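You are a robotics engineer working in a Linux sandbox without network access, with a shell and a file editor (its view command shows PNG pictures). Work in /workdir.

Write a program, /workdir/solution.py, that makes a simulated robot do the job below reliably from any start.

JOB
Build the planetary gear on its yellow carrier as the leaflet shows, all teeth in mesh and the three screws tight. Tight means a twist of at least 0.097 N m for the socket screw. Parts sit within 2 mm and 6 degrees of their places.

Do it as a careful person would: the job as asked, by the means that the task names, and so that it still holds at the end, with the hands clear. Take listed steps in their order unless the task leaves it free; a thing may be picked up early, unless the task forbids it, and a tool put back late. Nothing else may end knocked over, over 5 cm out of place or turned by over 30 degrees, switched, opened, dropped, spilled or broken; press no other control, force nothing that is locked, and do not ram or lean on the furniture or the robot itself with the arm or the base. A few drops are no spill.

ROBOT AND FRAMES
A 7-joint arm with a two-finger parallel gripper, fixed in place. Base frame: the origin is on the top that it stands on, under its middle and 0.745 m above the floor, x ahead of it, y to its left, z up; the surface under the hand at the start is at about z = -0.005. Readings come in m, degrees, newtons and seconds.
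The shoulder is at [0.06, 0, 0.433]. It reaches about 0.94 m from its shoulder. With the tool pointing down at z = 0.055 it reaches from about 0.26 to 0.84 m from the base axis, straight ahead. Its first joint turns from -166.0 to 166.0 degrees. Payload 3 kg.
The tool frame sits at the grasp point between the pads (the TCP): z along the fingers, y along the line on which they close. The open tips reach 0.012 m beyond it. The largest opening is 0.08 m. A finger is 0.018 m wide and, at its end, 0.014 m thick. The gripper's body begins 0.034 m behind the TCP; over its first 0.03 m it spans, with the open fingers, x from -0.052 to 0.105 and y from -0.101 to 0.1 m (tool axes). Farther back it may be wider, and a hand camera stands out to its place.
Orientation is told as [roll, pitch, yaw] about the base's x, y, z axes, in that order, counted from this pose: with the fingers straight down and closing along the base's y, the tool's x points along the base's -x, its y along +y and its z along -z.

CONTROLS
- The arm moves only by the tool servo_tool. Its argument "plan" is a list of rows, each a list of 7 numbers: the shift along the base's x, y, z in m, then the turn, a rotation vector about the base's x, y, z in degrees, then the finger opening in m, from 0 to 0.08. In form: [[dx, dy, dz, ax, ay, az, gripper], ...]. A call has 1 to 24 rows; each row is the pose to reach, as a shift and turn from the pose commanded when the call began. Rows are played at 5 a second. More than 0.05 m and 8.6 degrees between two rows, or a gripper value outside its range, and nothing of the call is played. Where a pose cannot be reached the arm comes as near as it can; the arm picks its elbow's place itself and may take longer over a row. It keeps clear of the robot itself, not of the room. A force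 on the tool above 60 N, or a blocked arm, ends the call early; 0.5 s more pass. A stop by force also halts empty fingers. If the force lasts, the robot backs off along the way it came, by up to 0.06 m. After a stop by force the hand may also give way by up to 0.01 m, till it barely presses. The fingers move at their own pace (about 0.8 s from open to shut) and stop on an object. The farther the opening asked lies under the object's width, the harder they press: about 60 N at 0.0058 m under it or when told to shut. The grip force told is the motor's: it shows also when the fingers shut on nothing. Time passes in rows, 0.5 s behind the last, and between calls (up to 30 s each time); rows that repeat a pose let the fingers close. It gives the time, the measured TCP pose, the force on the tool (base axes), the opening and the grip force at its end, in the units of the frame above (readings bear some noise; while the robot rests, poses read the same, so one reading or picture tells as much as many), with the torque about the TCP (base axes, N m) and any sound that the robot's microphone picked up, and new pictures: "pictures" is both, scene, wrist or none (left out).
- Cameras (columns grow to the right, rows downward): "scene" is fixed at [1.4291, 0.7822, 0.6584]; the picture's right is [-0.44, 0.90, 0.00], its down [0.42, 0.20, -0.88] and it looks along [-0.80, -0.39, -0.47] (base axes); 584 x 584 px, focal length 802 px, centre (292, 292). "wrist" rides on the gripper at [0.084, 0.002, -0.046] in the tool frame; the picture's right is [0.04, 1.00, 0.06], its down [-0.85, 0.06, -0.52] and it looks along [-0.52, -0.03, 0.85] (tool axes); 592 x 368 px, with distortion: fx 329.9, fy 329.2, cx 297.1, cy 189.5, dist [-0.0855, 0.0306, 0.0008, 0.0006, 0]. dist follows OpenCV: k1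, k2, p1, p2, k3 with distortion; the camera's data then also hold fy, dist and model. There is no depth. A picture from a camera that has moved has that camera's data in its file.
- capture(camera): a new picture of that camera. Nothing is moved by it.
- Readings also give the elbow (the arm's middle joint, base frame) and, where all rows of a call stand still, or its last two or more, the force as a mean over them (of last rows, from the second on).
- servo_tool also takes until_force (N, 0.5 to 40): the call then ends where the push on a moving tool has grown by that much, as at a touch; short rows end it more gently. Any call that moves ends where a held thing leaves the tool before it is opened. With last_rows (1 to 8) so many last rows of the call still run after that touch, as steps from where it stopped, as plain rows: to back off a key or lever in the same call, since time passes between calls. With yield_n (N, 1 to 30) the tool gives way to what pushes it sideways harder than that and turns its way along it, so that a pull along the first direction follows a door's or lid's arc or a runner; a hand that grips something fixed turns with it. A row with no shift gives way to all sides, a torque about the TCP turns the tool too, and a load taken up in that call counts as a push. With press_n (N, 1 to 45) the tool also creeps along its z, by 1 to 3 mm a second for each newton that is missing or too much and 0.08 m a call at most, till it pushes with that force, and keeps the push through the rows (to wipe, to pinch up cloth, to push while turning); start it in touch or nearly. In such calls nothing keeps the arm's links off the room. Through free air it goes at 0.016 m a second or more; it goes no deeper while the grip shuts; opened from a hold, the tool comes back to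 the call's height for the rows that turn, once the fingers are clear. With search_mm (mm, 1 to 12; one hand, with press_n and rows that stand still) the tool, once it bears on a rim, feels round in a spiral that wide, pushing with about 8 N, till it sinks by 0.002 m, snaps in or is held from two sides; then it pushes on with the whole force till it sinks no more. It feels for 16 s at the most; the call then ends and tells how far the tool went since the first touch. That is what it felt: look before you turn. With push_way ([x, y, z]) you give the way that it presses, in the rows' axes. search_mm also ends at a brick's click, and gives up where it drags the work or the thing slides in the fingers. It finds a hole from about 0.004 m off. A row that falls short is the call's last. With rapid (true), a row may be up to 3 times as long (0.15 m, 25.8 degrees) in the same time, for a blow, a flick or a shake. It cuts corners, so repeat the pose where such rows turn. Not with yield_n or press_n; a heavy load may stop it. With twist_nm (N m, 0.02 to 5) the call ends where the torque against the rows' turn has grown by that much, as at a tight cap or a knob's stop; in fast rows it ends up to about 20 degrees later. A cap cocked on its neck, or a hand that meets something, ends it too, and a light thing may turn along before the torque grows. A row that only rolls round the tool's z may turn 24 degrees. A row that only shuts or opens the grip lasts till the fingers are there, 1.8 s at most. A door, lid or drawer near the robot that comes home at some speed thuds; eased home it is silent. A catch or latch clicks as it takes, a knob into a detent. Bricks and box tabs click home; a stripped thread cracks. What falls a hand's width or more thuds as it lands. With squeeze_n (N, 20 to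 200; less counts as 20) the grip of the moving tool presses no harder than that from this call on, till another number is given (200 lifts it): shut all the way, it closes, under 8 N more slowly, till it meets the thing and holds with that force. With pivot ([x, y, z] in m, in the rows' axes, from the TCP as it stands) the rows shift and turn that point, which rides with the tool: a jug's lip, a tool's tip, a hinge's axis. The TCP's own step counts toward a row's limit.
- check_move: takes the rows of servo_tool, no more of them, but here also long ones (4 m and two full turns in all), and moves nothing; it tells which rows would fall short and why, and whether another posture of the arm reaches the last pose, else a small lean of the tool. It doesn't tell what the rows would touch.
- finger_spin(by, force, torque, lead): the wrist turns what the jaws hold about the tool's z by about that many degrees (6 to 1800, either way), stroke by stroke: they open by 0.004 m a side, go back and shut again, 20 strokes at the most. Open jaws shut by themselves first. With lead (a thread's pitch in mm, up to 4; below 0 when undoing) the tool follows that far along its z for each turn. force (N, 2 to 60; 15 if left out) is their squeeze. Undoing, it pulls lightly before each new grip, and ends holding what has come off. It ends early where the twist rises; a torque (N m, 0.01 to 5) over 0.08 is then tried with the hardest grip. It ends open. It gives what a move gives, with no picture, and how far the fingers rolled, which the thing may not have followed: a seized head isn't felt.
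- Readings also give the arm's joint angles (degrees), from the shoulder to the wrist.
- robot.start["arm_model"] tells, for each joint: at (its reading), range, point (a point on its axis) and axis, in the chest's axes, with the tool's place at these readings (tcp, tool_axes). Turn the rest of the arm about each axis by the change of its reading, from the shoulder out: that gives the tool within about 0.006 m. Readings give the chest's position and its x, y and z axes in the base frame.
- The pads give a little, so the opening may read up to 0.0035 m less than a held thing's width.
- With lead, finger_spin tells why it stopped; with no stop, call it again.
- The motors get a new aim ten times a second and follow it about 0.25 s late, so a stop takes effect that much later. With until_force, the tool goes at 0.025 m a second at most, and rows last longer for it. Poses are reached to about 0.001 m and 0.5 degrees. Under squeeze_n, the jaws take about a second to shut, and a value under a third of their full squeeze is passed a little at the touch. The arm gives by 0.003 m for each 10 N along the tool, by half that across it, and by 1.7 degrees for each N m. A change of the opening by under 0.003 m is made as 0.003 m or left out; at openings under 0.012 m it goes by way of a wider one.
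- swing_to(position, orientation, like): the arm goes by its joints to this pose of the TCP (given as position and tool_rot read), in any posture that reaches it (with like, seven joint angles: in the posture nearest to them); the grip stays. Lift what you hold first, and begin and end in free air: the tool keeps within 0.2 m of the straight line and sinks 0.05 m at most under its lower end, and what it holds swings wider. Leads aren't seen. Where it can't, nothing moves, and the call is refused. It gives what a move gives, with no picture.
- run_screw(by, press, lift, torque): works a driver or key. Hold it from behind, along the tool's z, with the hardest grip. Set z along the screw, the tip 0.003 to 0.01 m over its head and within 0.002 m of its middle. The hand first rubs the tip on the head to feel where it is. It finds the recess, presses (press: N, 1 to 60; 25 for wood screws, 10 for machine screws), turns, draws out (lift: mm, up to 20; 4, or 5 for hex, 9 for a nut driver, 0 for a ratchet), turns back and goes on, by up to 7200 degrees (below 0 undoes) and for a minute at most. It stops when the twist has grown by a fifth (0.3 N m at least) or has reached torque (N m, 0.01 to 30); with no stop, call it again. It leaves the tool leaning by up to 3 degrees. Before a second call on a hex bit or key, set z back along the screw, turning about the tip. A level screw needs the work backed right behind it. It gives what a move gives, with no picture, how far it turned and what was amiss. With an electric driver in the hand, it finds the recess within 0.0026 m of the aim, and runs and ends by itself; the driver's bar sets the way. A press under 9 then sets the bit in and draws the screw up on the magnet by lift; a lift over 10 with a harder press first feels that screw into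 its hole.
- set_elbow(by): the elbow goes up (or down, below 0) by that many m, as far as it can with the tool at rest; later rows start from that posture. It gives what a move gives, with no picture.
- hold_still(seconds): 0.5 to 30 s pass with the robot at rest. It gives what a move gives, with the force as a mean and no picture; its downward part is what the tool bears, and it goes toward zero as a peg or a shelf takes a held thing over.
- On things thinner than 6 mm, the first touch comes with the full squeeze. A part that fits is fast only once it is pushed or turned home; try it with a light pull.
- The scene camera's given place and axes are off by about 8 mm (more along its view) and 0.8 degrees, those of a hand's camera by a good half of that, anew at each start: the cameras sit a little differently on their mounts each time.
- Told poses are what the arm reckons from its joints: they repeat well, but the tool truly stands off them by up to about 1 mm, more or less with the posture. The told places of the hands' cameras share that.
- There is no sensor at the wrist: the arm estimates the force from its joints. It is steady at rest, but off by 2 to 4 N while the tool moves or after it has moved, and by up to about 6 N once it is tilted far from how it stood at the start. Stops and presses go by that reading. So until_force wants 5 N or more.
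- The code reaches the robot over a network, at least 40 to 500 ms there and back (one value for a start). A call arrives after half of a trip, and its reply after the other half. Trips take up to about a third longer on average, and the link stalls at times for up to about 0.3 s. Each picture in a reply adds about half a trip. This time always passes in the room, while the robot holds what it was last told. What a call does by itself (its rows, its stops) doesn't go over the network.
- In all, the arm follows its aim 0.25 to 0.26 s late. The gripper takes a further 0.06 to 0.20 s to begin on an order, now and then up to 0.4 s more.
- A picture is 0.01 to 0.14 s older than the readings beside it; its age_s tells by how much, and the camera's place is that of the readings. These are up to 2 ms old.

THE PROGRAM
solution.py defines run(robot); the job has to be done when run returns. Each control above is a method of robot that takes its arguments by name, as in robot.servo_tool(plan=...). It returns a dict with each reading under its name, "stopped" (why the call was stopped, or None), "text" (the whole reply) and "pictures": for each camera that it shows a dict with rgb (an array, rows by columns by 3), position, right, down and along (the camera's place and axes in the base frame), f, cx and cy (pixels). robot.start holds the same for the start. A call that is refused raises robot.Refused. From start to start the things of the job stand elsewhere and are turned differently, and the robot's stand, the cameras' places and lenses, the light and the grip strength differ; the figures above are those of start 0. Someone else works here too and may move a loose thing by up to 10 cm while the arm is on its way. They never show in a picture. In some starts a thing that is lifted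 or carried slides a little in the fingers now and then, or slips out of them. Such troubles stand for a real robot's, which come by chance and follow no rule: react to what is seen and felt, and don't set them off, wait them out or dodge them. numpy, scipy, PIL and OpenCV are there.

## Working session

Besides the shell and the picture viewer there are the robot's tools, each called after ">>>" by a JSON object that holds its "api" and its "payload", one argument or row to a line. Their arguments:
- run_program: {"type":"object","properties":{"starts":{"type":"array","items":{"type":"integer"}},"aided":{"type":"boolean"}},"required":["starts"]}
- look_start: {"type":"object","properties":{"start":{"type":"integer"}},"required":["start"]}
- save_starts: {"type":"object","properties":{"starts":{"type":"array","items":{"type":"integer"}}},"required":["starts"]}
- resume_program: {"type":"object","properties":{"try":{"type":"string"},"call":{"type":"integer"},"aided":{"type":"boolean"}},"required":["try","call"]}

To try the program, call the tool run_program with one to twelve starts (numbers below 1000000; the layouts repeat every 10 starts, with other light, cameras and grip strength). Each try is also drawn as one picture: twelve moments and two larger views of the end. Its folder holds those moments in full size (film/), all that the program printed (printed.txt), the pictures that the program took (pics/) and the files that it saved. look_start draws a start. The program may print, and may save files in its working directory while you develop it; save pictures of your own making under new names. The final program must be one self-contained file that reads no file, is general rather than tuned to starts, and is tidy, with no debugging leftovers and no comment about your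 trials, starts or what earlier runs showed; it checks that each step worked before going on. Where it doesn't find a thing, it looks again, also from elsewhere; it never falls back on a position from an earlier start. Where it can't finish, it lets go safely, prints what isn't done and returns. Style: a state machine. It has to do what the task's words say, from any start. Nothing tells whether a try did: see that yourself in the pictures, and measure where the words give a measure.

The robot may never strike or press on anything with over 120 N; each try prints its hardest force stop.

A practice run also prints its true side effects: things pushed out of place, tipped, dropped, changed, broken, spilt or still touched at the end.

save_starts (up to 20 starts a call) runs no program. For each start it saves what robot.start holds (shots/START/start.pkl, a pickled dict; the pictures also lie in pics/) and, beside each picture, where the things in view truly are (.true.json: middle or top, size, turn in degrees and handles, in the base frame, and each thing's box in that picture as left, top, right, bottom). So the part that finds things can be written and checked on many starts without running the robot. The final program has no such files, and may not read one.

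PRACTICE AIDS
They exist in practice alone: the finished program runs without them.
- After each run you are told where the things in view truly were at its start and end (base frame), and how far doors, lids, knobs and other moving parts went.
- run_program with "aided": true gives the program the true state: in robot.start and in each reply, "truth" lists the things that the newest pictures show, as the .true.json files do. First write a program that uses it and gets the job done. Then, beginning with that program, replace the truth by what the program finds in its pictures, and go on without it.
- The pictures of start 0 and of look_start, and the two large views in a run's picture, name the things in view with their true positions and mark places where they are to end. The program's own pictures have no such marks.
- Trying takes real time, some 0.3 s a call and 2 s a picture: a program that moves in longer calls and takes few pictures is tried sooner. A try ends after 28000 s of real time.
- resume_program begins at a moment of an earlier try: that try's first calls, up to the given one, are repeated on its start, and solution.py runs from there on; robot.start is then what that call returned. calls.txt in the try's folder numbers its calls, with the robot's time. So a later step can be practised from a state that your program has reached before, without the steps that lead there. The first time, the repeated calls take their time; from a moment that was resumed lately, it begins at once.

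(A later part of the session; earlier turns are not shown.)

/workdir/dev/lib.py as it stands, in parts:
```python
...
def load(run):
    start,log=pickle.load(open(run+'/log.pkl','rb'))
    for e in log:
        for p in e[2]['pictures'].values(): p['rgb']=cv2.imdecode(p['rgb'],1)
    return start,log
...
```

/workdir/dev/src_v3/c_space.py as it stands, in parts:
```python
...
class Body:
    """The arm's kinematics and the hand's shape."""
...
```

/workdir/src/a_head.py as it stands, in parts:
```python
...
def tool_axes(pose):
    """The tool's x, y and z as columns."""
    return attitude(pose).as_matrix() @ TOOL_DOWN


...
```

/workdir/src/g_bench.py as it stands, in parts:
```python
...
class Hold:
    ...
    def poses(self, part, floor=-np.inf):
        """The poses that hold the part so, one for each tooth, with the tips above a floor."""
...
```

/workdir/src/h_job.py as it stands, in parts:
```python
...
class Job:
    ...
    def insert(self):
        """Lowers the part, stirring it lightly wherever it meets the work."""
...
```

```bash
cd /workdir && cat dev/lib.py; cat > dev/fl.py <<'EOF'
from lib import *
import glob
for d in sorted(glob.glob('runs/038_*')+glob.glob('runs/031_*')):
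    start,log=load(d); prev=0; out=[]
    for i,(n,kw,r,st,tag) in enumerate(log,1):
        if 'joint angles' in r:
            j=r['joint angles']; f=j[5]<0
            if f!=prev: out.append((i,n[:5],[x for x in st if x not in ('play','play_all','go','travel')][-1],round(j[4]),round(j[5])))
            prev=f
    print(d[5:],out)
EOF
python3 dev/fl.py
```

```text
import glob,pickle,json,sys,os
_ns=globals()
for _f in sorted(glob.glob('/workdir/src/*.py')): exec(compile(open(_f).read(),_f,'exec'),_ns)
from PIL import Image
np.set_printoptions(precision=4,suppress=True,linewidth=170)
import warnings; warnings.simplefilter('ignore')
def load(run):
    start,log=pickle.load(open(run+'/log.pkl','rb'))
    for e in log:
        for p in e[2]['pictures'].values(): p['rgb']=cv2.imdecode(p['rgb'],1)
    return start,log
def truth(i): return json.load(open(f'/workdir/shots/{i%10}/pics/000_scene.true.json'))['things']
def show(colours): return np.clip(np.exp(np.nan_to_num(colours))-12,0,255).astype(np.uint8)
def grid(ims,cols,out='/workdir/v/m.png'):
    h=max(i.shape[0] for i in ims);w=max(i.shape[1] for i in ims)
    W=np.zeros((h*((len(ims)+cols-1)//cols),w*cols,3),np.uint8)
    for j,i in enumerate(ims): W[j//cols*h:j//cols*h+i.shape[0],j%cols*w:j%cols*w+i.shape[1]]=i
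    Image.fromarray(W).save(out)
def survey_of(k,tags=('survey',)):
    mount,car,cast=pickle.load(open('/workdir/dev/cache.pkl','rb'))[k]
    start,log=load(f'/workdir/runs/006_start{k}')
    views=[]
    for e in log:
        if e[0]=='capture' and e[4]['k'] in tags:
            v=View(e[2]['pictures']['wrist']); v.remount(mount); v.cast=cast.astype(np.float32)
            pose=np.array([*last['position'],*last['tool_rot'][::-1]])
            for side in (1,-1): v.blank(finger_points(last['opening'],side,2)@tool_axes(pose).T+pose[:3])
            views.append(v)
        if 'position' in e[2]: last=e[2]
    return views,Carrier(*car),start
exec(open('/workdir/dev/spy.py').read(),_ns)
def NOTE(*a): print(*a)
def job_at(start,log,i):
    # i: index (1-based) of a capture call
    last=next(e[2] for e in log[:i][::-1] if 'position' in e[2])
    class R:
        Refused=Exception
        def capture(self,camera): return log[i-1][2]
    R.start=start
    j=Job(R()); s=log[i-1][4]; restore(j,s); j.arm.reading=last; j.arm.pose=s['pose']
    return j
def caps(log,name): return [i for i,e in enumerate(log,1) if e[0]=='capture' and name in e[3]]
def view_at(start,log,i): return job_at(start,log,i).bench.snap()
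def crop(v,kind,u,top,size=240):
    R=min(kind.radius,70)*u*1.25+0.003
    p=Plan(v,top,R,2*R/size); im=show(p.colours).copy()
    px=lambda q:tuple(((v.to_height(q,top[2])[:2]-top[:2]+R)/p.step*16).round().astype(int).tolist())
    for radius,depth,mix,side in kind.edges:
        c=top-UP*depth*u
        for q in c+spokes(24)*radius*u: cv2.circle(im,px(q),8,(0,255,255),-1,shift=4)
        pts=trace_circle(v,c,radius*u,1.4*MM,mix,72)
        away=np.cos(np.radians(bearing(pts-c)-bearing(pts-v.place)))
        for q in pts[side*away>=0]: cv2.circle(im,px(q),12,(255,0,0),-1,shift=4)
    return im
def mcase(case):
    views=[]
    for r,s in case[1]:
        p=dict(r['pictures']['wrist']); p['rgb']=cv2.imdecode(p['rgb'],1); v=View(p); v.remount(s['mount']); v.cast=s['cast']
        for side in (1,-1): v.blank(finger_points(s['width'],side,1.5)@tool_axes(s['pose']).T+s['pose'][:3])
        views.append(v)
    k=next(k for k in ORDER if k.name==s['part'][0])
    return views,Part(k,*s['part'][1:4])
def survey(f):
    s,L=pickle.load(open(f,'rb')); views=[]
    for r,t in L:
        p=dict(r['pictures']['wrist']); p['rgb']=cv2.imdecode(p['rgb'],1); v=View(p); v.remount(s['mount']); v.cast=s['cast']
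        for side in (1,-1): v.blank(finger_points(t['width'],side,1.5)@tool_axes(t['pose']).T+t['pose'][:3])
        v.blank(Box(*s['leaflet']).lattice()); v.blank(ROBOT_BODY[0].lattice()); views.append(v)
    return views,Carrier(*s['carrier']),s
031_start40 [(41, 'servo', 'calibrate_camera', -52, -31), (44, 'servo', 'calibrate_camera', 10, 25), (677, 'servo', 'look_at_carrier', 25, -12), (687, 'servo', 'look_at_carrier', 37, 17), (771, 'servo', 'look_at_part', -40, -1), (773, 'servo', 'grasp', -41, 0), (775, 'servo', 'probe', -39, -14), (780, 'servo', 'grasp', 48, 4), (810, 'servo', 'probe', 33, 0), (811, 'servo', 'shut', 33, 0), (920, 'servo', 'probe', 40, -4), (924, 'servo', 'grasp', 40, 5)]
031_start51 [(88, 'servo', 'probe', -24, -5), (92, 'servo', 'grasp', -23, 6), (123, 'servo', 'probe', 15, -2), (127, 'servo', 'grasp', 12, 7), (157, 'servo', 'probe', 20, -4), (162, 'servo', 'grasp', 20, 3), (188, 'servo', 'look_at_part', -29, -3), (199, 'servo', 'look_at_carrier', -14, 15), (223, 'servo', 'look_at_part', -16, -2), (231, 'servo', 'grasp', -16, 0), (254, 'servo', 'look_at_part', -32, -5), (267, 'servo', 'look_at_carrier', -22, 16), (288, 'servo', 'look_at_part', -21, -5), (301, 'servo', 'look_at_carrier', -14, 15), (325, 'servo', 'look_at_part', 4, -1), (334, 'servo', 'grasp', 2, 1), (357, 'servo', 'look_at_part', 39, -8), (371, 'servo', 'look_at_carrier', 21, 19), (400, 'servo', 'probe', -4, -5), (404, 'servo', 'grasp', -5, 11), (508, 'servo', 'look_at_part', -14, -6), (518, 'servo', 'look_at_carrier', -3, 14), (542, 'servo', 'look_at_part', 30, -3), (552, 'servo', 'look_at_carrier', 21, 20)]
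031_start52 [(41, 'servo', 'calibrate_camera', -63, -21), (44, 'servo', 'calibrate_camera', -3, 25), (81, 'servo', 'look_at_part', 2, -1), (89, 'servo', 'grasp', 2, 0), (121, 'servo', 'probe', -23, 0), (122, 'servo', 'shut', -23, 0), (154, 'servo', 'probe', -25, -3), (159, 'servo', 'grasp', -25, 4), (182, 'servo', 'look_at_part', -7, -8), (196, 'servo', 'look_at_carrier', -3, 16), (223, 'servo', 'grasp', 30, 0), (229, 'servo', 'grasp', 29, 1), (259, 'servo', 'probe', -32, -4), (263, 'servo', 'grasp', -29, 3), (289, 'servo', 'look_at_part', -16, -12), (299, 'servo', 'look_at_carrier', -7, 16), (327, 'servo', 'probe', -5, -3), (332, 'servo', 'grasp', -5, 4), (355, 'servo', 'look_at_part', -52, -3), (367, 'servo', 'grasp', -56, 0), (390, 'servo', 'look_at_part', -52, -13), (404, 'servo', 'look_at_carrier', -47, 29), (525, 'servo', 'look_at_part', -5, -2), (535, 'servo', 'look_at_carrier', 8, 16), (559, 'servo', 'look_at_part', -58, -9), (569, 'servo', 'look_at_carrier', -32, 21)]
031_start53 [(112, 'servo', 'look_at_part', -5, 0), (126, 'servo', 'look_at_carrier', -5, 15), (180, 'servo', 'look_at_part', -6, -1), (194, 'servo', 'look_at_carrier', -4, 13), (215, 'servo', 'look_at_part', -27, -4), (229, 'servo', 'look_at_carrier', -15, 14), (244, 'servo', 'probe', -4, 0), (245, 'servo', 'touch', -4, 4), (257, 'servo', 'probe', -6, -4), (262, 'servo', 'grasp', -7, 2), (285, 'servo', 'look_at_part', 27, -6), (291, 'servo', 'look_at_part', 15, 0), (294, 'servo', 'look_at_part', 17, -7), (304, 'servo', 'look_at_carrier', 9, 23), (392, 'servo', 'let_go', -9, -9), (397, 'servo', 'rise', 0, 10), (448, 'servo', 'look_at_part', -16, -8), (458, 'servo', 'look_at_carrier', -15, 15), (630, 'servo', 'probe', 53, -10), (634, 'servo', 'grasp', 43, 5), (672, 'servo', 'let_go', 16, -4), (677,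 'servo', 'rise', 37, 15), (732, 'servo', 'look_at_part', -48, -8), (742, 'servo', 'look_at_carrier', -30, 17), (759, 'servo', 'let_go', -52, -8), (764, 'servo', 'rise', -6, 10)]
031_start54 [(41, 'servo', 'calibrate_camera', -27, -15), (44, 'servo', 'calibrate_camera', 27, 34), (118, 'servo', 'probe', 80, -1), (120, 'servo', 'grasp', 75, 1), (153, 'servo', 'probe', 99, 0), (154, 'servo', 'probe', 103, 1), (156, 'servo', 'grasp', 99, -1), (157, 'servo', 'grasp', 64, 4), (180, 'servo', 'look_at_part', 19, 0), (194, 'servo', 'look_at_carrier', 15, 18), (218, 'servo', 'look_at_part', 46, -3), (228, 'servo', 'look_at_carrier', 29, 20), (252, 'servo', 'look_at_part', 33, -10), (262, 'servo', 'look_at_carrier', 24, 19), (283, 'servo', 'look_at_part', -2, -13), (296, 'servo', 'look_at_carrier', -3, 19), (317, 'servo', 'look_at_part', -10, -6), (331, 'servo', 'look_at_carrier', -2, 18), (352, 'servo', 'look_at_part', -46, -6), (355, 'servo', 'look_at_part', -43, 2), (359, 'servo', 'probe', -47, -8), (364, 'servo', 'grasp', -44, 4), (394, 'servo', 'probe', -14, -8), (399, 'servo', 'grasp', -29, 5), (429, 'servo', 'probe', -18, -3), (433, 'servo', 'grasp', -16, 6), (499, 'servo', 'look_at_part', -57, -16), (512, 'servo', 'look_at_carrier', -40, 27), (541, 'servo', 'probe', -35, -9), (545, 'servo', 'grasp', -33, 8), (889, 'servo', 'look_at_part', -30, -14), (896, 'servo', 'probe', -34, 4), (900, 'servo', 'grasp', -37, -6), (915, 'servo', 'rise', -34, 12)]
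031_start55 [(41, 'servo', 'calibrate_camera', -35, -14), (44, 'servo', 'calibrate_camera', 16, 30), (81, 'servo', 'look_at_part', 29, -2), (89, 'servo', 'grasp', 28, 0), (119, 'servo', 'probe', 6, -5), (124, 'servo', 'grasp', 10, 2), (154, 'servo', 'probe', 16, -2), (159, 'servo', 'grasp', 18, 5), (183, 'servo', 'look_at_part', 45, -7), (186, 'servo', 'look_at_part', 46, 0), (188, 'servo', 'grasp', 47, 0), (195, 'servo', 'grasp', 46, 2), (222, 'servo', 'look_at_part', -14, -3), (232, 'servo', 'look_at_carrier', -6, 21), (253, 'servo', 'look_at_part', 39, -2), (266, 'servo', 'look_at_carrier', 29, 20), (287, 'servo', 'look_at_part', 16, -6), (300, 'servo', 'look_at_carrier', 15, 18), (321, 'servo', 'look_at_part', -18, -7), (335, 'servo', 'look_at_carrier', -1, 19), (363, 'servo', 'probe', 38, -8), (368, 'servo', 'grasp', 35, 4), (398, 'servo', 'probe', 26, -2), (403, 'servo', 'grasp', 21, 9), (512, 'servo', 'look_at_part', -46, -3), (522, 'servo', 'look_at_carrier', -37, 40), (543, 'servo', 'look_at_part', -59, -3), (546, 'servo', 'look_at_part', -57, 4), (550, 'servo', 'probe', -60, -19), (554, 'servo', 'grasp', -54, 6), (658, 'servo', 'look_at_carrier', -50, -26), (668, 'servo', 'look_at_carrier', 15, 18)]
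031_start56 [(41, 'servo', 'calibrate_camera', -25, -17), (44, 'servo', 'calibrate_camera', 32, 32), (82, 'servo', 'probe', 58, -12), (98, 'swing', 'swing', 5, 89), (155, 'servo', 'probe', 75, -10), (159, 'servo', 'grasp', 62, 6), (189, 'servo', 'probe', 25, -5), (194, 'servo', 'grasp', 24, 2), (220, 'servo', 'look_at_part', 35, -6), (231, 'servo', 'look_at_carrier', 32, 19), (252, 'servo', 'look_at_part', -24, -15), (266, 'servo', 'look_at_carrier', -10, 18), (290, 'servo', 'look_at_part', -9, -3), (300, 'servo', 'look_at_carrier', -3, 16), (321, 'servo', 'look_at_part', 16, -2), (335, 'servo', 'rise', 2, 8), (386, 'servo', 'look_at_part', 73, -10), (396, 'servo', 'look_at_carrier', 34, 21), (424, 'servo', 'probe', -36, -11), (428, 'servo', 'grasp', -39, 4), (456, 'servo', 'look_at_part', -25, -2), (467, 'servo', 'look_at_carrier', -12, 18), (565, 'servo', 'probe', -4, -4), (569, 'servo', 'grasp', -4, 5), (635, 'servo', 'look_at_part', -30, -6), (648, 'servo', 'look_at_carrier', -13, 16), (672, 'servo', 'look_at_part', -12, -4), (682, 'servo', 'look_at_carrier', 5, 16), (703, 'servo', 'look_at_part', 64, -7), (706, 'servo', 'look_at_part', 78, 5), (710, 'servo', 'probe', 44, -20), (716, 'servo', 'look_at_carrier', 28, 15), (784, 'servo', 'look_at_carrier', 43, -1), (787, 'servo', 'carry', 42, 7), (985, 'servo', 'look_at_carrier', 20, -9), (1000, 'servo', 'rise', 16, 0)]
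031_start57 [(41, 'servo', 'calibrate_camera', -90, -2), (44, 'servo', 'calibrate_camera', -66, 42), (91, 'servo', 'probe', -65, -4), (95, 'servo', 'release', -59, 4), (101, 'servo', 'touch', -36, -5), (105, 'servo', 'rise', -34, 4), (200, 'servo', 'probe', 8, -3), (202, 'servo', 'release', 8, 2), (209, 'servo', 'probe', -3, -3), (210, 'servo', 'touch', -3, 2), (232, 'servo', 'carry', 6, -5), (239, 'servo', 'look_at_carrier', 20, 7), (243, 'servo', 'touch', 24, -4), (247, 'servo', 'rise', 24, 0), (267, 'servo', 'carry', 28, -4), (275, 'servo', 'look_at_carrier', -29, 7), (279, 'servo', 'touch', -37, -2), (283, 'servo', 'rise', -36, 2), (314, 'servo', 'probe', -14, 0), (315, 'servo', 'touch', -13, 5), (336, 'servo', 'carry', -41, 0), (343, 'servo', 'look_at_carrier', -46, 14), (371, 'servo', 'carry', -34, 0), (378, 'servo', 'look_at_carrier', -9, 5), (382, 'servo', 'touch', -11, -2), (389, 'servo', 'look_at_part', -10, 30), (409, 'servo', 'probe', -20, -1), (411, 'servo', 'release', -20, 5), (418, 'servo', 'probe', 11, -1), (419, 'servo', 'touch', 10, 4), (441, 'servo', 'carry', 11, -2), (448, 'servo', 'look_at_carrier', 29, 7), (452, 'servo', 'touch', 36, -1), (456, 'servo', 'rise', 35, 1), (477, 'servo', 'probe', 52, 0), (481, 'servo', 'release', 51, 3), (487, 'servo', 'touch', -18, -1), (491, 'servo', 'rise', -18, 0), (631, 'servo', 'probe', 16, 0), (634, 'servo', 'release', 10, 12), (679, 'servo', 'touch', 32, -5), (688, 'servo', 'rise', -27, 0), (710, 'servo', 'probe', -23, -1), (712, 'servo', 'release', -22, 7), (742, 'servo', 'probe', 1, -5), (746, 'servo', 'release', 2, 1), (752, 'servo', 'touch', 23, -4), (759, 'servo', 'look_at_part', 10, 53), (772, 'servo', 'look_at_carrier', -8, -7), (782, 'servo', 'look_at_carrier', -29, 7), (786, 'servo', 'touch', -36, -2),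 (790, 'servo', 'rise', -35, 2), (825, 'servo', 'probe', -4, -1), (827, 'servo', 'touch', -4, 5), (833, 'servo', 'look_at_part', -2, 0), (841, 'servo', 'grasp', -1, 1), (945, 'servo', 'look_at_part', -49, -2), (948, 'servo', 'rise', -16, 11), (979, 'servo', 'look_at_part', 8, -5), (989, 'servo', 'look_at_carrier', 22, 7), (993, 'servo', 'probe', 26, -1), (997, 'servo', 'release', 23, 5), (1003, 'servo', 'touch', 27, -2), (1078, 'servo', 'rise', 39, 2), (1082, 'servo', 'look_at_part', -30, -9), (1083, 'servo', 'look_at_part', -35, 22), (1111, 'servo', 'touch', 23, -2), (1186, 'servo', 'rise', 20, 0)]
031_start58 [(41, 'servo', 'calibrate_camera', -62, -2), (44, 'servo', 'calibrate_camera', -20, 24), (72, 'servo', 'look_at_part', -44, -18), (85, 'servo', 'look_at_carrier', -32, 27), (118, 'servo', 'touch', -1, 0), (122, 'servo', 'rise', -1, 7), (133, 'servo', 'probe', -1, 0), (136, 'servo', 'grasp', -1, 1), (167, 'servo', 'probe', -3, -4), (172, 'servo', 'grasp', -3, 2), (178, 'servo', 'probe', 4, -1), (182, 'servo', 'release', 4, 0), (189, 'servo', 'probe', 23, -3), (190, 'servo', 'touch', 23, 2), (195, 'servo', 'look_at_part', 18, -3), (209, 'servo', 'look_at_carrier', 25, 11), (215, 'servo', 'probe', 30, -3), (217, 'servo', 'release', 30, 3), (224, 'servo', 'probe', -30, -2), (225, 'servo', 'touch', -30, 3), (237, 'servo', 'probe', -22, 0), (241, 'servo', 'grasp', -22, 7), (268, 'servo', 'look_at_part', -24, -4), (278, 'servo', 'look_at_carrier', -16, 10), (284, 'servo', 'probe', -19, -2), (286, 'servo', 'release', -18, 4), (293, 'servo', 'probe', 17, -2), (294, 'servo', 'touch', 17, 3), (299, 'servo', 'look_at_part', 30, -7), (312, 'servo', 'look_at_carrier', 29, 13), (318, 'servo', 'probe', 38, -1), (320, 'servo', 'release', 36, 5), (341, 'servo', 'probe', -44, 0), (345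, 'servo', 'grasp', -38, 9), (371, 'servo', 'look_at_part', -3, -2), (382, 'servo', 'look_at_carrier', 9, 8), (388, 'servo', 'probe', 10, -3), (390, 'servo', 'release', 10, 3), (397, 'servo', 'probe', 19, -1), (398, 'servo', 'touch', 19, 4), (406, 'servo', 'look_at_part', 15, -9), (417, 'servo', 'look_at_carrier', 32, 14), (445, 'servo', 'probe', 75, -9), (449, 'servo', 'grasp', 44, 10), (510, 'servo', 'probe', 7, -1), (511, 'servo', 'touch', 6, 3), (523, 'servo', 'probe', -9, -4), (527, 'servo', 'grasp', -10, 5), (553, 'servo', 'look_at_part', 20, -4), (563, 'servo', 'look_at_carrier', 26, 10), (569, 'servo', 'probe', 31, -1), (571, 'servo', 'release', 28, 6), (584, 'servo', 'look_at_part', 55, -1), (597, 'servo', 'look_at_carrier', 38, 14), (612, 'servo', 'probe', -3, 0), (613, 'servo', 'touch', -3, 2), (627, 'servo', 'probe', -3, -2), (629, 'servo', 'grasp', -3, 0), (800, 'servo', 'probe', 12, -3), (804, 'servo', 'release', 12, 2), (870, 'servo', 'hard_stroke', 13, 0), (872, 'servo', 'hard_stroke', 33, 1)]
031_start59 [(41, 'servo', 'calibrate_camera', -60, -11), (44, 'servo', 'calibrate_camera', -6, 32), (82, 'servo', 'probe', 4, -3), (86, 'servo', 'grasp', 6, 6), (116, 'servo', 'probe', -26, -3), (121, 'servo', 'grasp', -22, 4), (147, 'servo', 'look_at_part', -29, 0), (156, 'servo', 'grasp', -26, 2), (182, 'servo', 'look_at_part', -7, 0), (191, 'servo', 'grasp', -8, 1), (218, 'servo', 'look_at_part', 12, -7), (228, 'servo', 'look_at_carrier', 12, 22), (252, 'servo', 'look_at_part', 48, -8), (255, 'servo', 'rise', -3, 9), (307, 'servo', 'look_at_part', 26, -1), (315, 'servo', 'grasp', 26, 0), (338, 'servo', 'look_at_part', 10, -5), (351, 'servo', 'look_at_carrier', 10, 21), (375, 'servo', 'look_at_part', 33, -10), (386, 'servo', 'look_at_carrier', 26, 25), (489, 'servo',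 'probe', -38, -4), (493, 'servo', 'grasp', -27, 9), (562, 'servo', 'look_at_part', 19, 0), (570, 'servo', 'grasp', 32, 3), (699, 'servo', 'look_at_part', 4, -5), (709, 'servo', 'look_at_carrier', 5, 32)]
038_start53 [(112, 'servo', 'look_at_part', -34, -5), (126, 'servo', 'look_at_carrier', -24, 18), (147, 'servo', 'look_at_part', -43, -8), (161, 'servo', 'look_at_carrier', -27, 19), (182, 'servo', 'look_at_part', -28, -4), (196, 'servo', 'look_at_carrier', -16, 14), (211, 'servo', 'probe', -4, 0), (212, 'servo', 'touch', -4, 4), (220, 'servo', 'look_at_part', 6, -6), (238, 'swing', 'swing', 4, 88), (282, 'servo', 'look_at_part', 2, -4), (295, 'servo', 'look_at_carrier', 1, 13), (323, 'servo', 'probe', 45, -10), (327, 'servo', 'grasp', 44, 5), (357, 'servo', 'probe', -8, -8), (361, 'servo', 'grasp', -8, 5), (391, 'servo', 'probe', -12, -6), (396, 'servo', 'grasp', -12, 6), (572, 'servo', 'probe', 6, -1), (573, 'servo', 'touch', 6, 2)]
038_start70 [(202, 'servo', 'probe', -3, -1), (204, 'servo', 'release', -3, 4), (211, 'servo', 'probe', 14, -1), (212, 'servo', 'touch', 14, 4), (304, 'servo', 'probe', 2, 0), (306, 'servo', 'release', 2, 6), (496, 'servo', 'probe', 4, -1), (497, 'servo', 'touch', 4, 3), (610, 'servo', 'look_at_part', -53, -3), (613, 'servo', 'look_at_part', -50, 1), (617, 'servo', 'probe', -56, -16), (666, 'servo', 'probe', -128, 2), (670, 'servo', 'rise', -139, -24), (679, 'swing', 'swing', -32, 64), (717, 'servo', 'probe', -37, -4), (721, 'servo', 'grasp', -16, 17), (749, 'servo', 'probe', -8, 0), (752, 'servo', 'grasp', -8, 1), (838, 'servo', 'probe', 31, -4), (842, 'servo', 'grasp', 30, 4)]
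038_start71 [(42, 'servo', 'calibrate_camera', -60, -29), (45, 'servo', 'calibrate_camera', -4, 28), (89, 'servo', 'probe', 48, -3), (93, 'servo', 'grasp', 42, 8), (125, 'servo', 'probe', 26, -1), (129, 'servo', 'grasp', 24, 8), (159, 'servo', 'probe', 32, -3), (164, 'servo', 'grasp', 30, 4), (190, 'servo', 'look_at_part', -20, -4), (201, 'servo', 'look_at_carrier', -9, 15), (225, 'servo', 'look_at_part', -5, -2), (235, 'servo', 'look_at_carrier', -1, 15), (256, 'servo', 'look_at_part', -16, -4), (269, 'servo', 'look_at_carrier', -12, 16), (290, 'servo', 'look_at_part', -8, -4), (303, 'servo', 'look_at_carrier', -6, 15), (327, 'servo', 'look_at_part', 17, 0), (336, 'servo', 'grasp', 15, 1), (362, 'servo', 'look_at_part', 78, -4), (367, 'servo', 'probe', 119, 4), (371, 'servo', 'grasp', 70, -1), (373, 'servo', 'look_at_carrier', 32, 21), (402, 'servo', 'probe', 9, -5), (406, 'servo', 'grasp', 6, 11)]
038_start72 [(41, 'servo', 'calibrate_camera', -66, -20), (44, 'servo', 'calibrate_camera', -9, 25), (81, 'servo', 'look_at_part', 27, -1), (89, 'servo', 'grasp', 26, 1), (120, 'servo', 'probe', -3, 0), (123, 'servo', 'grasp', -3, 0), (154, 'servo', 'probe', -9, -4), (159, 'servo', 'grasp', -11, 3), (182, 'servo', 'look_at_part', 8, -4), (196, 'servo', 'look_at_carrier', 16, 16), (224, 'servo', 'probe', 74, -1), (228, 'servo', 'grasp', 59, 7), (258, 'servo', 'probe', 0, -5), (262, 'servo', 'grasp', -2, 2), (288, 'servo', 'look_at_part', 22, -12), (291, 'servo', 'rise', -1, 7), (586, 'servo', 'look_at_part', -7, -2), (596, 'servo', 'look_at_carrier', 4, 16), (617, 'servo', 'look_at_part', -62, -11), (630, 'servo', 'look_at_carrier', -34, 21), (651, 'servo', 'look_at_part', -99, -2), (654, 'servo', 'look_at_part', -74, 0), (656, 'servo', 'grasp', -74, 0), (658, 'servo', 'probe',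 -116, 3)]
038_start74 [(41, 'servo', 'calibrate_camera', -104, 0), (44, 'servo', 'calibrate_camera', -62, 48), (84, 'servo', 'probe', -8, -5), (88, 'servo', 'grasp', -7, 4), (118, 'servo', 'probe', -15, -5), (123, 'servo', 'grasp', -14, 3), (149, 'servo', 'look_at_part', -12, -3), (160, 'servo', 'look_at_carrier', -1, 18), (184, 'servo', 'look_at_part', -48, -6), (195, 'servo', 'look_at_carrier', -28, 20), (219, 'servo', 'look_at_part', -23, -4), (229, 'servo', 'look_at_carrier', -14, 18), (250, 'servo', 'look_at_part', -15, -2), (269, 'servo', 'look_at_carrier', -21, 19), (301, 'servo', 'grasp', -112, -1), (303, 'servo', 'look_at_carrier', -36, 24), (324, 'servo', 'look_at_part', -60, -5), (338, 'servo', 'look_at_carrier', -31, 21), (362, 'servo', 'look_at_part', -8, -1), (371, 'servo', 'grasp', -8, 2), (401, 'servo', 'probe', -52, -8), (406, 'servo', 'grasp', -46, 7), (436, 'servo', 'probe', -34, -2), (440, 'servo', 'grasp', -28, 8), (509, 'servo', 'look_at_part', -109, -3), (513, 'servo', 'probe', -126, 6), (517, 'servo', 'grasp', -102, -6), (519, 'servo', 'look_at_carrier', -43, 27), (548, 'servo', 'probe', -47, -9), (552, 'servo', 'grasp', -41, 8), (892, 'servo', 'look_at_part', -64, 0), (896, 'servo', 'probe', -57, 8), (900, 'servo', 'grasp', -60, -2), (915, 'servo', 'rise', -52, 17)]
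038_start75 []
038_start76 [(41, 'servo', 'calibrate_camera', -37, -15), (44, 'servo', 'calibrate_camera', 20, 29), (82, 'servo', 'probe', 47, -12), (86, 'servo', 'grasp', 45, 5), (116, 'servo', 'probe', 27, -5), (121, 'servo', 'grasp', 25, 3), (144, 'servo', 'look_at_part', 33, -1), (158, 'servo', 'look_at_carrier', 33, 20), (179, 'servo', 'look_at_part', -22, -13), (193, 'servo', 'look_at_carrier', -9, 17), (218, 'servo', 'look_at_part', -10, -3), (228, 'servo', 'look_at_carrier', -3, 15), (249, 'servo', 'look_at_part', 14, -3), (262, 'servo', 'look_at_carrier', 15, 16), (290, 'servo', 'probe', -59, -11), (294, 'servo', 'grasp', -50, 7), (320, 'servo', 'look_at_part', -17, -2), (331, 'servo', 'look_at_carrier', 1, 15), (355, 'servo', 'look_at_part', 2, -2), (364, 'servo', 'grasp', 3, 0), (429, 'servo', 'probe', -7, -4), (433, 'servo', 'grasp', -7, 5), (502, 'servo', 'look_at_part', -29, -6), (512, 'servo', 'look_at_carrier', -9, 15), (533, 'servo', 'look_at_part', -2, -2), (546, 'servo', 'look_at_carrier', 14, 17), (574, 'servo', 'probe', 49, -20), (578, 'servo', 'grasp', 45, 1), (648, 'servo', 'look_at_carrier', 43, -1), (651, 'servo', 'carry', 39, 6)]
038_start77 [(41, 'servo', 'calibrate_camera', -65, -7), (44, 'servo', 'calibrate_camera', -2, 17), (89, 'servo', 'carry', -21, -1), (96, 'servo', 'look_at_carrier', -20, 7), (100, 'servo', 'touch', -23, -6), (104, 'servo', 'rise', -23, 2), (124, 'servo', 'carry', -31, -3), (131, 'servo', 'look_at_carrier', -24, 8), (135, 'servo', 'touch', -31, -3), (139, 'servo', 'rise', -31, 1), (162, 'servo', 'probe', -27, -3), (164, 'servo', 'release', -27, 2), (171, 'servo', 'probe', -6, -2), (172, 'servo', 'touch', -6, 2), (195, 'servo', 'carry', 2, -5), (202, 'servo', 'look_at_carrier', 16, 6), (206, 'servo', 'touch', 20, -4), (210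, 'servo', 'rise', 20, 1), (229, 'servo', 'carry', 15, -2), (236, 'servo', 'look_at_carrier', -31, 8), (241, 'servo', 'probe', -40, -6), (242, 'servo', 'touch', -40, 1), (266, 'servo', 'probe', -38, -1), (268, 'servo', 'release', -36, 6), (297, 'servo', 'carry', -12, -2), (305, 'servo', 'look_at_carrier', 10, 5), (309, 'servo', 'touch', 12, -2), (316, 'servo', 'look_at_part', 16, 37), (333, 'servo', 'carry', 26, -1), (340, 'servo', 'look_at_carrier', -35, 9), (345, 'servo', 'probe', -48, -6), (346, 'servo', 'touch', -46, 1), (403, 'servo', 'carry', 0, -2), (410, 'servo', 'look_at_carrier', 3, 5), (414, 'servo', 'touch', 4, -2), (421, 'servo', 'look_at_part', -1, 33), (439, 'servo', 'probe', -1, 0), (442, 'servo', 'release', -1, 12), (482, 'servo', 'touch', -38, -2), (487, 'servo', 'touch', -12, 7), (492, 'servo', 'touch', 13, -5), (499, 'servo', 'look_at_part', 7, 58), (516, 'servo', 'probe', 18, -5), (520, 'servo', 'release', 18, 2), (526, 'servo', 'touch', -41, -1), (530, 'servo', 'rise', -39, 2), (580, 'servo', 'look_at_carrier', -11, -8), (590, 'servo', 'look_at_carrier', 15, 6), (594, 'servo', 'touch', 18, -3), (598, 'servo', 'rise', 18, 0), (662, 'servo', 'probe', -56, -1), (663, 'servo', 'touch', -54, 2), (669, 'servo', 'probe', -56, -1), (681, 'servo', 'stroke', -63, 0), (738, 'servo', 'probe', -74, -13), (742, 'servo', 'grasp', -55, 1), (871, 'servo', 'probe', 57, -2), (872, 'servo', 'touch', 53, 2), (878, 'servo', 'probe', 55, -2), (879, 'servo', 'stroke', 66, 0), (899, 'servo', 'probe', 58, 0), (900, 'servo', 'gauge_screw', 58, 0), (902, 'servo', 'probe', 59, -1), (905, 'servo', 'stroke', 64, 0), (907, 'servo', 'stroke', 65, 0), (909, 'servo', 'stroke', 64, 0), (915, 'servo', 'stroke', 65, 0), (917, 'servo', 'stroke', 65, 0), (927, 'servo', 'stroke', 66, 0), (931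, 'servo', 'resists', 67, 1), (935, 'servo', 'resists', 55, -2), (937, 'servo', 'resists', 66, 1), (941, 'servo', 'resists', 56, -1), (945, 'servo', 'resists', 64, 0)]
038_start78 [(41, 'servo', 'calibrate_camera', -48, -33), (44, 'servo', 'calibrate_camera', 14, 22), (72, 'servo', 'look_at_part', -54, -21), (84, 'servo', 'rise', -59, 1), (135, 'servo', 'look_at_part', 5, -11), (145, 'servo', 'look_at_carrier', 0, 19), (159, 'servo', 'touch', 0, 0), (163, 'servo', 'rise', 0, 6), (174, 'servo', 'probe', 1, 0), (177, 'servo', 'grasp', 1, 0), (208, 'servo', 'probe', 0, -4), (213, 'servo', 'grasp', -1, 2), (219, 'servo', 'probe', 8, -1), (223, 'servo', 'release', 8, 0), (230, 'servo', 'probe', 27, -4), (231, 'servo', 'touch', 27, 1), (239, 'servo', 'look_at_part', 28, -6), (250, 'servo', 'look_at_carrier', 28, 11), (256, 'servo', 'probe', 35, -2), (258, 'servo', 'release', 35, 3), (265, 'servo', 'probe', -26, -3), (266, 'servo', 'touch', -26, 3), (278, 'servo', 'probe', -20, 0), (282, 'servo', 'grasp', -19, 7), (308, 'servo', 'look_at_part', -22, -4), (318, 'servo', 'look_at_carrier', -15, 9), (324, 'servo', 'probe', -17, -3), (326, 'servo', 'release', -17, 3), (333, 'servo', 'probe', 19, -2), (334, 'servo', 'touch', 19, 3), (339, 'servo', 'look_at_part', 35, -8), (352, 'servo', 'look_at_carrier', 30, 12), (358, 'servo', 'probe', 39, -1), (360, 'servo', 'release', 37, 6), (367, 'servo', 'probe', -32, 0), (368, 'servo', 'touch', -31, 5), (381, 'servo', 'probe', -35, -1), (385, 'servo', 'grasp', -32, 8), (411, 'servo', 'look_at_part', 7, -2), (421, 'servo', 'rise', 1, 10), (473, 'servo', 'probe', 3, -4), (478, 'servo', 'grasp', 2, 3), (486, 'servo', 'probe', 10, -3), (488, 'servo', 'release', 10, 3), (504, 'servo', 'look_at_part', 55, -9), (515, 'servo', 'look_at_carrier', 37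, 14), (530, 'servo', 'probe', -20, -1), (531, 'servo', 'touch', -20, 4), (567, 'servo', 'probe', 77, -10), (571, 'servo', 'grasp', 43, 10), (630, 'servo', 'probe', 37, -3), (631, 'servo', 'touch', 36, 1), (635, 'servo', 'probe', -16, -1), (636, 'servo', 'touch', -16, 3), (641, 'servo', 'look_at_part', -36, -1), (644, 'servo', 'look_at_part', -34, 6), (648, 'servo', 'probe', -36, -2), (652, 'servo', 'grasp', -30, 6), (675, 'servo', 'look_at_part', -6, -1), (688, 'servo', 'look_at_carrier', 6, 8), (692, 'servo', 'probe', 7, -1), (696, 'servo', 'release', 7, 4), (703, 'servo', 'probe', 25, 0), (704, 'servo', 'touch', 25, 2), (709, 'servo', 'look_at_part', 18, -4), (722, 'servo', 'look_at_carrier', 26, 11), (752, 'servo', 'probe', -24, -1), (754, 'servo', 'grasp', -24, 1), (918, 'servo', 'probe', 11, -3), (922, 'servo', 'release', 10, 3), (929, 'servo', 'probe', 16, 0), (930, 'servo', 'touch', 16, 2)]
038_start79 [(41, 'servo', 'calibrate_camera', -97, -1), (44, 'servo', 'calibrate_camera', -57, 49), (81, 'servo', 'probe', -42, -2), (85, 'servo', 'grasp', -37, 9), (115, 'servo', 'probe', -68, -1), (119, 'servo', 'grasp', -53, 9), (150, 'servo', 'probe', -85, -3), (154, 'servo', 'grasp', -64, 5), (213, 'servo', 'probe', -24, -5), (218, 'servo', 'grasp', -24, 2), (245, 'servo', 'look_at_part', -26, -1), (254, 'servo', 'grasp', -26, 2), (280, 'servo', 'look_at_part', -7, -7), (290, 'servo', 'look_at_carrier', -2, 20), (312, 'servo', 'look_at_part', 19, -2), (325, 'servo', 'look_at_carrier', 16, 23), (346, 'servo', 'look_at_part', -10, -5), (359, 'servo', 'look_at_carrier', -4, 20), (383, 'servo', 'look_at_part', 9, -10), (394, 'servo', 'rise', 35, 2), (442, 'servo', 'look_at_part', 52, -5), (453, 'servo', 'look_at_carrier', 25, 22), (481, 'servo', 'probe', -2, -4), (486, 'servo',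 'grasp', 1, 7), (521, 'servo', 'probe', -47, -1), (526, 'servo', 'grasp', -33, 10), (557, 'servo', 'probe', -71, -4), (560, 'servo', 'grasp', -38, 11), (629, 'servo', 'look_at_part', -28, -1), (631, 'servo', 'grasp', -26, 0), (633, 'servo', 'probe', -24, -14), (637, 'servo', 'grasp', -32, 4)]
```

```bash
cd /workdir && cat > dev/fl2.py <<'EOF'
from lib import *
start=pickle.load(open('shots/0/start.pkl','rb'))
b=Body(start); print(np.degrees(b.limits).T)
for a,z in (([98.3,10.4,-62.1,148.9,-154.4,-33.1,26.7],[30.81,-1.281,0.5318,130.1,3.107,56.66,-156.2]),
 ([98.3,10.4,-62.1,148.9,-154.4,-33.1,26.7],[47.53,-11.27,-0.0038,142.6,0.0062,48.6,0.0526]),
 ([86.7,5.4,-47.6,148.1,-163.9,-32.8,37.7],[53.47,-3.465,-4.637,134.1,-32.1,63.9,-52.94]),
 ([93.7,7.1,-54.1,149.8,-159.6,-31.2,34.3],[53.47,-3.465,-4.637,134.1,-32.1,63.9,-52.94])):
    w=b.poses(np.linspace(a,z,41)); l=np.linspace(w[0,:3],w[-1,:3],200)
    dev=np.linalg.norm(w[:,None,:3]-l,axis=2).min(axis=1)
    print(w[0],w[-1],'dev',dev.max().round(3),np.linalg.norm(w[:,:3]-np.linspace(w[0,:3],w[-1,:3],41),axis=1).max().round(3),'dip',(w[:,2].min()-min(w[0,2],w[-1,2])).round(3),'tilt',np.degrees(np.arccos(-tool_axes(w)[:,2,2])).max().round())
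EOF
python3 dev/fl2.py; cat dev/exp2.py | head -30
```

```text
[[-164.  -99. -164.    6. -164.  -33. -209.]
 [ 164.   99.  164.  174.  164.  179.  119.]]
[  0.2369   0.193    0.2352 167.1388  -6.0743   0.2171] [   0.479     0.2628    0.3598 -174.3224   -5.9801    0.0067] dev 0.112 0.167 dip -0.003 tilt 36.0
[  0.2369   0.193    0.2352 167.1388  -6.0743   0.2171] [ 0.3641  0.3319  0.3603 47.4398 -0.0246 -0.0116] dev 0.085 0.149 dip -0.003 tilt 34.0
[  0.2366   0.1937   0.2447 167.4816  -5.7786  -0.1654] [  0.4192   0.2921   0.36   119.8997  30.0345  -0.047 ] dev 0.113 0.167 dip -0.003 tilt 44.0
[  0.2256   0.1949   0.2345 167.3367  -5.8013  -0.0734] [  0.4192   0.2921   0.36   119.8997  30.0345  -0.047 ] dev 0.113 0.162 dip -0.003 tilt 43.0

def _map(self):
    import pickle
    b, arm = self.bench, self.arm
    b.rise(0.34, 0.1); out = []
    for yaw0, yaws, pitches in ((0, range(-60, 61, 12), (24, 32, 38, 44, 50, 56, 62, 68)), (170, range(120, 229, 12), (0, -6, -12, -18, -24, -30))):
        b.travel(np.array([0.36, 0.0, 0.34, yaw0, 40 if yaw0 == 0 else -10, 0]))
        b.travel(np.array([0.3, 0.0, 0.13, yaw0, 40 if yaw0 == 0 else -10, 0]))
        for xy in ((0.166, -0.023), (0.174, 0.031), (0.181, 0.084)):
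            part = Part(COLLAR, np.array([*xy, 0.0225]), 0.94 * MM)
            for pitch in pitches:
                poses = Hold(pitch, 0).poses(part)
                for yaw in yaws:
                    pose = poses[np.abs(wrap(poses[:, 3] - yaw)).argmin()]
                    back = backed_off(pose, 0.07); over = shifted(pose, UP * 0.012)
                    way = np.vstack([np.linspace(arm.pose, back, 10), line(back, over), line(over, pose)])
                    r = self.robot.check_move(plan=arm.rows(way, 0.03))
                    out.append((xy, pitch, yaw, way, r.get('would fall short')))
    pickle.dump(out, open('map.pkl', 'wb'))
Job.find_carrier = _map
```

```bash
cd /workdir && cat dev/ed.py && python3 - <<'EOF'
import sys; sys.path.insert(0,'dev')
from ed import *
EOF
sed -n 1,215p src/e_parts.py
```

```text
def sub(f,a,b,n=1):
    f='/workdir/'+(f if '/' in f else 'src/'+f); s=open(f).read(); assert s.count(a)>=1,(f,a)
    assert n==0 or s.count(a)==1,('many',a)
    open(f,'w').write(s.replace(a,b))
def cut(f,a,b,new):
    f='/workdir/src/'+f; s=open(f).read(); i=s.index(a); j=s.index(b,i) if b else len(s)
    open(f,'w').write(s[:i]+new+s[j:])


# ---------------------------------------------------------------------------- the loose parts

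RED, BLUE, DARK, COOL = (1, 0, 0), (0, 0, 1), (-1, 0, 0), (-1, 0, 1)
LIGHTER, DARKER = (0.5, 0.5, 0.5), (-0.5, -0.5, -0.5)
BRASSY = ((1, 0, 0), (1, 0, -1))
GREY = (-0.3, 0.22)
ALL, FAR, NEAR = 0, 1, -1


@dataclass(frozen=True)
class Kind:
    """A kind of part. Lengths are nominal, in mm; depths count down from its top.

    A cue (mix, a, b, enough) says that a mix of colours is stronger on circle a than on circle b
    or, with no mix, that they differ. A circle is a radius, or a radius and a depth.
    An edge (radius, depth, mix, side) is a circle where the mix rises outward.
    """
    name: str
    count: int
    radius: float
    height: float
    foot: float  # how high above the bench it is laid out
    seat: float  # how high above the carrier's face its foot belongs
    entry: float  # the height at which its foot first meets the work
    grip: tuple  # the width between the pads, how deep the tips go, and the opening to press on its top
    warmth: tuple  # the range of red over blue on the first circle of its cues
    cues: tuple
    edges: tuple
    teeth: tuple = (0, 0, 0)  # their number, and the circle on which they show

    @property
    def central(self):
        return self.count == 1


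BUTTON = Kind(
    "thrust button", 1, radius=10, height=8, foot=0, seat=-4, entry=0, grip=(20, 5, 0), warmth=GREY,
    cues=((BLUE, 8, 13, 0.5), (BLUE, 3, 19, 0.45)),
    edges=((9.9, 0.7, DARKER, ALL),))
WASHER = Kind(
    "thrust washer", 3, radius=15, height=4, foot=18, seat=0, entry=36, grip=(30, 4.5, 18), warmth=(0.3, 3),
    cues=((BRASSY, 9, 5.2, 0.3), (BRASSY, 13, 5.2, 0.3), (None, 13, 17, 0.3)),
    edges=((14.7, 0.7, None, ALL), (6.9, 0.7, RED, ALL)))
BEARING = Kind(
    "needle bearing", 3, radius=9, height=20, foot=9, seat=4, entry=36, grip=(18, 12, 14.5), warmth=(0.35, 3),
    cues=((RED, 7.6, 4, 0.7), (None, 7.8, 11, 0.2)),
    edges=((6.6, 0.2, RED, ALL),))
PLANET = Kind(
    "planet gear", 3, radius=21, height=20, foot=9, seat=4, entry=36, grip=(41.5, 11, 24), warmth=GREY,
    cues=((BLUE, 12.5, 7.5, 0.8), (BLUE, 14.5, 23, 0.5)),
    edges=((10.5, 0, LIGHTER, ALL), (9.4, 1.2, LIGHTER, ALL)), teeth=(15, 17.5, 0.5))
SUN = Kind(
    "sun gear", 1, radius=17.5, height=62.5, foot=0, seat=4, entry=24, grip=(16, 20, 0), warmth=GREY,
    cues=((COOL, 4, (26, 42.5), 0.15), (COOL, (11, 42.5), (22, 42.5), 0.15), (None, (11, 42.5), (19, 42.5), 0.3)),
    edges=((6.05, 0, None, ALL), (8, 2, None, ALL)), teeth=(12, 13.8, 43))
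RING = Kind(
    "ring gear", 1, radius=62.7, height=24, foot=0, seat=0, entry=24, grip=(12, 19, 0), warmth=GREY,
    cues=((COOL, 59, 70, 0.2), (COOL, 59, 45, 0.2), (BLUE, 59, 50, 0.3)),
    edges=((62.1, 0, (0.6, 0, -1), ALL),), teeth=(42, 53.8, 0.5))
COLLAR = Kind(
    "spacer collar", 3, radius=12, height=8, foot=18, seat=24, entry=36, grip=(24, 7, 16), warmth=GREY,
    cues=((DARK, 9, 18, 0.4), (COOL, 9, 18, 0.25), (COOL, 9, 1.5, 0.2)),
    edges=((12, 0.7, (1, 0, -0.5), FAR), (12, 7.3, (1, 0, -0.5), NEAR)))
KEEPER = Kind(
    "keeper plate", 1, radius=46, height=22, foot=0, seat=33, entry=66.5, grip=(32, 11, 21), warmth=(-3, -0.4),
    cues=((BLUE, 12, 6, 0.5), (COOL, 12, (52, 13), 0.4)),
    edges=((8.35, 0, BLUE, ALL),), teeth=(3, 34, 13.2))
SCREW = Kind(
    "socket screw", 3, radius=5, height=26, foot=5.5, seat=27.7, entry=41.8, grip=(10, 5.3, 0), warmth=(-0.3, 0.45),
    cues=((DARK, 3, 8, 0.6), (DARK, 3, 16, 0.7), (COOL, 3, 7.5, 0.2), (COOL, 3, 14, 0.15)),
    edges=((5, 0.4, LIGHTER, FAR), (5, 5.9, LIGHTER, NEAR)))
ORDER = (BUTTON, WASHER, BEARING, PLANET, SUN, RING, COLLAR, KEEPER, SCREW)


@dataclass(eq=False)
class Part:
    kind: Kind
    top: np.ndarray
    unit: float  # the true length of a nominal mm
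    turn: float = 0.0  # the bearing of a tooth or arm
    doubt: float = 2 * MM  # about its height

    def shape(self):
        kind, top, unit = self.kind, self.top, self.unit
        if kind is SUN:
            return [Post(top, 8 * unit), Post(top - UP * 42.5 * unit, kind.radius * unit)]
        if kind is KEEPER:
            return [Post(top, 16 * unit), Post(top - UP * 13.2 * unit, kind.radius * unit)]
        return [Post(top, kind.radius * unit, 50 * unit if kind is RING else -1.0)]


def likeness(view, kind, unit, tops):
    """How much each place looks like the top of such a part, from 0 to 1."""
    alive = np.arange(len(tops))

    def ring(circle):
        radius, depth = np.append(circle, 0)[:2]
        return view.colours(tops[alive] + (spokes(12)[:, None] * radius - UP * depth) * unit)

    def mean(values):
        return np.nansum(values, axis=0) / np.maximum(np.isfinite(values).sum(axis=0), 8)

    warmth = -mean(ring(kind.cues[0][1]) @ COOL)
    score = np.clip(1 + np.minimum(warmth - kind.warmth[0], kind.warmth[1] - warmth) / 0.25, 0, 1)
    for mix, first, second, enough in kind.cues:
        alive = np.flatnonzero(score > 0.1)
        score[alive] *= mean(np.clip(mixed(ring(first) - ring(second), mix) / enough, -0.5, 1))
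    return score * (score > 0.1)


def search(views, kind, unit, centre, reach):
    """Likely tops of such parts on the level of a point, as (score, point), the best first."""
    total, weight = 0.0, 0.0
    for view in views:
        plan = Plan(view, centre, reach, 1.25 * MM)
        window = (int(2 * kind.radius * unit / plan.step) + 7,) * 2
        seen = cv2.blur(np.isfinite(plan.colours[..., 0]).astype(np.float32), window)
        spread = cv2.morphologyEx(cv2.patchNaNs(plan.colours), cv2.MORPH_GRADIENT, np.ones(window))
        shown = seen > 0.6
        busy = shown & (np.maximum.reduce(cv2.split(spread)) > 0.4)
        score, worth = np.zeros((2, *seen.shape), np.float32)
        batches = np.array_split(plan.points[busy], busy.sum() // BATCH + 1)
        score[busy] = np.concatenate([likeness(view, kind, unit, tops) for tops in batches])
        sight = view.place - plan.points[shown]
        worth[shown] = seen[shown] ** 4 * (0.4 * sight[:, 2] / (sight ** 2).sum(axis=1)) ** 2
        total, weight = total + worth * cv2.dilate(score, np.ones((3, 3))), weight + worth
    return plan.peaks(cv2.GaussianBlur(total / (weight + 0.1), (0, 0), 0.7), 0.2, kind.radius * unit, 12)


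def sharpest_top(views, part, reach):
    """The place near the part's at which its round edges have the most contrast."""
    ticks = np.arange(-reach, reach + 0.1 * MM, 0.5 * MM)
    heights = np.linspace(-2, 2, 2 * round(2.5 * part.doubt / MM) + 1) * part.doubt
    shifts = np.stack(np.meshgrid(ticks, ticks, heights), axis=-1).reshape(-1, 3)
    score = -0.01 * np.abs(shifts[:, 2] / part.doubt)
    for view in views:
        for radius, depth, mix, side in part.kind.edges:
            ways = spokes(32)[side * spokes(32) @ (part.top - view.place) >= 0, None]
            rim = part.top + shifts + (ways * radius - UP * depth) * part.unit
            change = mixed(view.colours(rim + ways * 0.7 * MM) - view.colours(rim - ways * 0.7 * MM), mix)
            score = score + np.tanh(np.nan_to_num(change) / 0.5).mean(axis=0)
    return part.top + shifts[score.argmax()]


def fit_edges(views, part, top, slack):
    """The top that suits the edge points near a guess, and the least share of a circle that agrees in a view.

    The arm reckons a little differently in each posture, so the first view may give way sideways to the second.
    """
    parallax = views[0].to_height(top, 1.0) - views[1].to_height(top, 1.0)
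    traces = []
    for view, give in zip(views, (heading(bearing(parallax) + 90), 0)):
        for radius, depth, mix, side in part.kind.edges:
            centre = top - UP * depth * part.unit
            points = trace_circle(view, centre, radius * part.unit, slack, mix, 72)
            away = np.cos(np.radians(bearing(points - centre) - bearing(points - view.place)))
            traces.append((view, give, points[side * away >= 0], radius * part.unit, depth * part.unit))

    def misses(values):
        return [apart(view.to_height(points, values[2] - depth) + give * values[4], values) - radius - values[3]
                for view, give, points, radius, depth in traces]

    def robust_misses(values):
        off = np.concatenate(misses(values)) / (0.2 * MM)
        doubts = [2 * (values[2] - part.top[2]) / part.doubt, values[3] / (0.04 * MM), values[4] / (0.25 * MM)]
        return np.append(np.sign(off) * np.sqrt(np.log1p(off ** 2)), doubts)

    fit = least_squares(robust_misses, np.append(top, (0, 0)), x_scale=MM)
    hits = np.reshape([(np.abs(miss) < 0.35 * MM).sum() for miss in misses(fit.x)], (len(views), -1))
    return fit.x[:3], hits.sum(axis=1).min() / 72


def measure(views, part, reach):
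    """The part where its round edges lie in two close views, or None if it is not there."""
    kind, unit, top = part.kind, part.unit, sharpest_top(views, part, reach)
    for slack in (1.5 * MM, 1.3 * MM):
        top, support = fit_edges(views, part, top, slack)
    alike = max(likeness(view, kind, unit, top[None])[0] for view in views)
    turn, clarity = (arm_bearing if kind is KEEPER else tooth_bearing)(views, kind, unit, top)
    NOTE("measure", kind.name, top, "moved", (top - part.top) / MM, "alike", round(alike, 2), "support", round(support, 2), round(turn, 1), round(clarity, 2))
    known = clarity > 0.3 if kind.teeth[0] else alike > 0.2
    if support < 0.35 or not known or abs(top[2] - part.top[2]) > 2.5 * part.doubt:
        return None
    return replace(part, top=top, turn=turn)


def arm_bearing(views, kind, unit, top):
    """The bearing of one of the keeper's screw holes, and how clearly the three show, from 0 to 1."""
    _, radius, depth = kind.teeth
    angles = np.arange(0, 120, 0.2)
    holes = top - UP * depth * unit + heading(angles + [[0], [120], [240]]) * radius * unit
    inner, outer = (holes + spokes(16)[:, None, None] * size * unit for size in (2.9, 4.5))
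    contrast = np.concatenate([(view.colours(outer) - view.colours(inner))[..., 2] for view in views])
    score = ndimage.gaussian_filter1d(np.nan_to_num(contrast).mean(axis=(0, 1)), 3, mode="wrap")
    return angles[score.argmax()], min(score.max() / 0.5, 1)


def tooth_bearing(views, kind, unit, top):
    """The bearing of one tooth, and how clearly the teeth show, from 0 to 1."""
    count, radius, depth = kind.teeth
    if not count:
        return 0.0, 1.0
    angles = np.arange(0, 360, 0.5)
    circles = top - UP * depth * unit + heading(angles) * (radius + np.linspace(-1, 1, 5))[:, None, None] * unit
    wave, power = 0, 1e-9
    for view in views:
        shade = view.colours(circles).mean(axis=0) @ BLUE
        seen = np.isfinite(shade)
        shade = np.nan_to_num(shade)
        trend, cover = ndimage.uniform_filter1d([shade, seen], len(angles) // count, mode="wrap")
        ripple = (shade - trend) * (cover > 0.999)
        wave, power = wave + ripple @ np.exp(1j * count * np.radians(angles)), power + np.abs(ripple).sum()
    return np.angle(wave, deg=True) / count, abs(wave) / power
```

```bash
cd /workdir && grep -h -B0 "left the tool\|slipped out" runs/027_*/notes.txt runs/031_*/notes.txt runs/038_*/notes.txt | grep TROUBLE | wc -l; for f in runs/02[0-9]_*/notes.txt runs/031_*/notes.txt runs/038_*/notes.txt; do awk -v f=$f '/=====/{k=$3" "$4} /TROUBLE.*(left the tool|slipped out)/{print substr(f,6,11), $1, k}' $f; done | tr '\n' ';'
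```

```text
11
022_start38 414 planet gear;022_start38 746 spacer collar;027_start41 561 spacer collar;027_start45 332 planet gear;027_start48 312 planet gear;031_start53 126 thrust washer;031_start56 332 needle bearing;031_start56 1127 socket screw;031_start57 122 thrust washer;031_start59 648 spacer collar;038_start71 440 sun gear;038_start71 587 spacer collar;038_start79 154 thrust washer;
```

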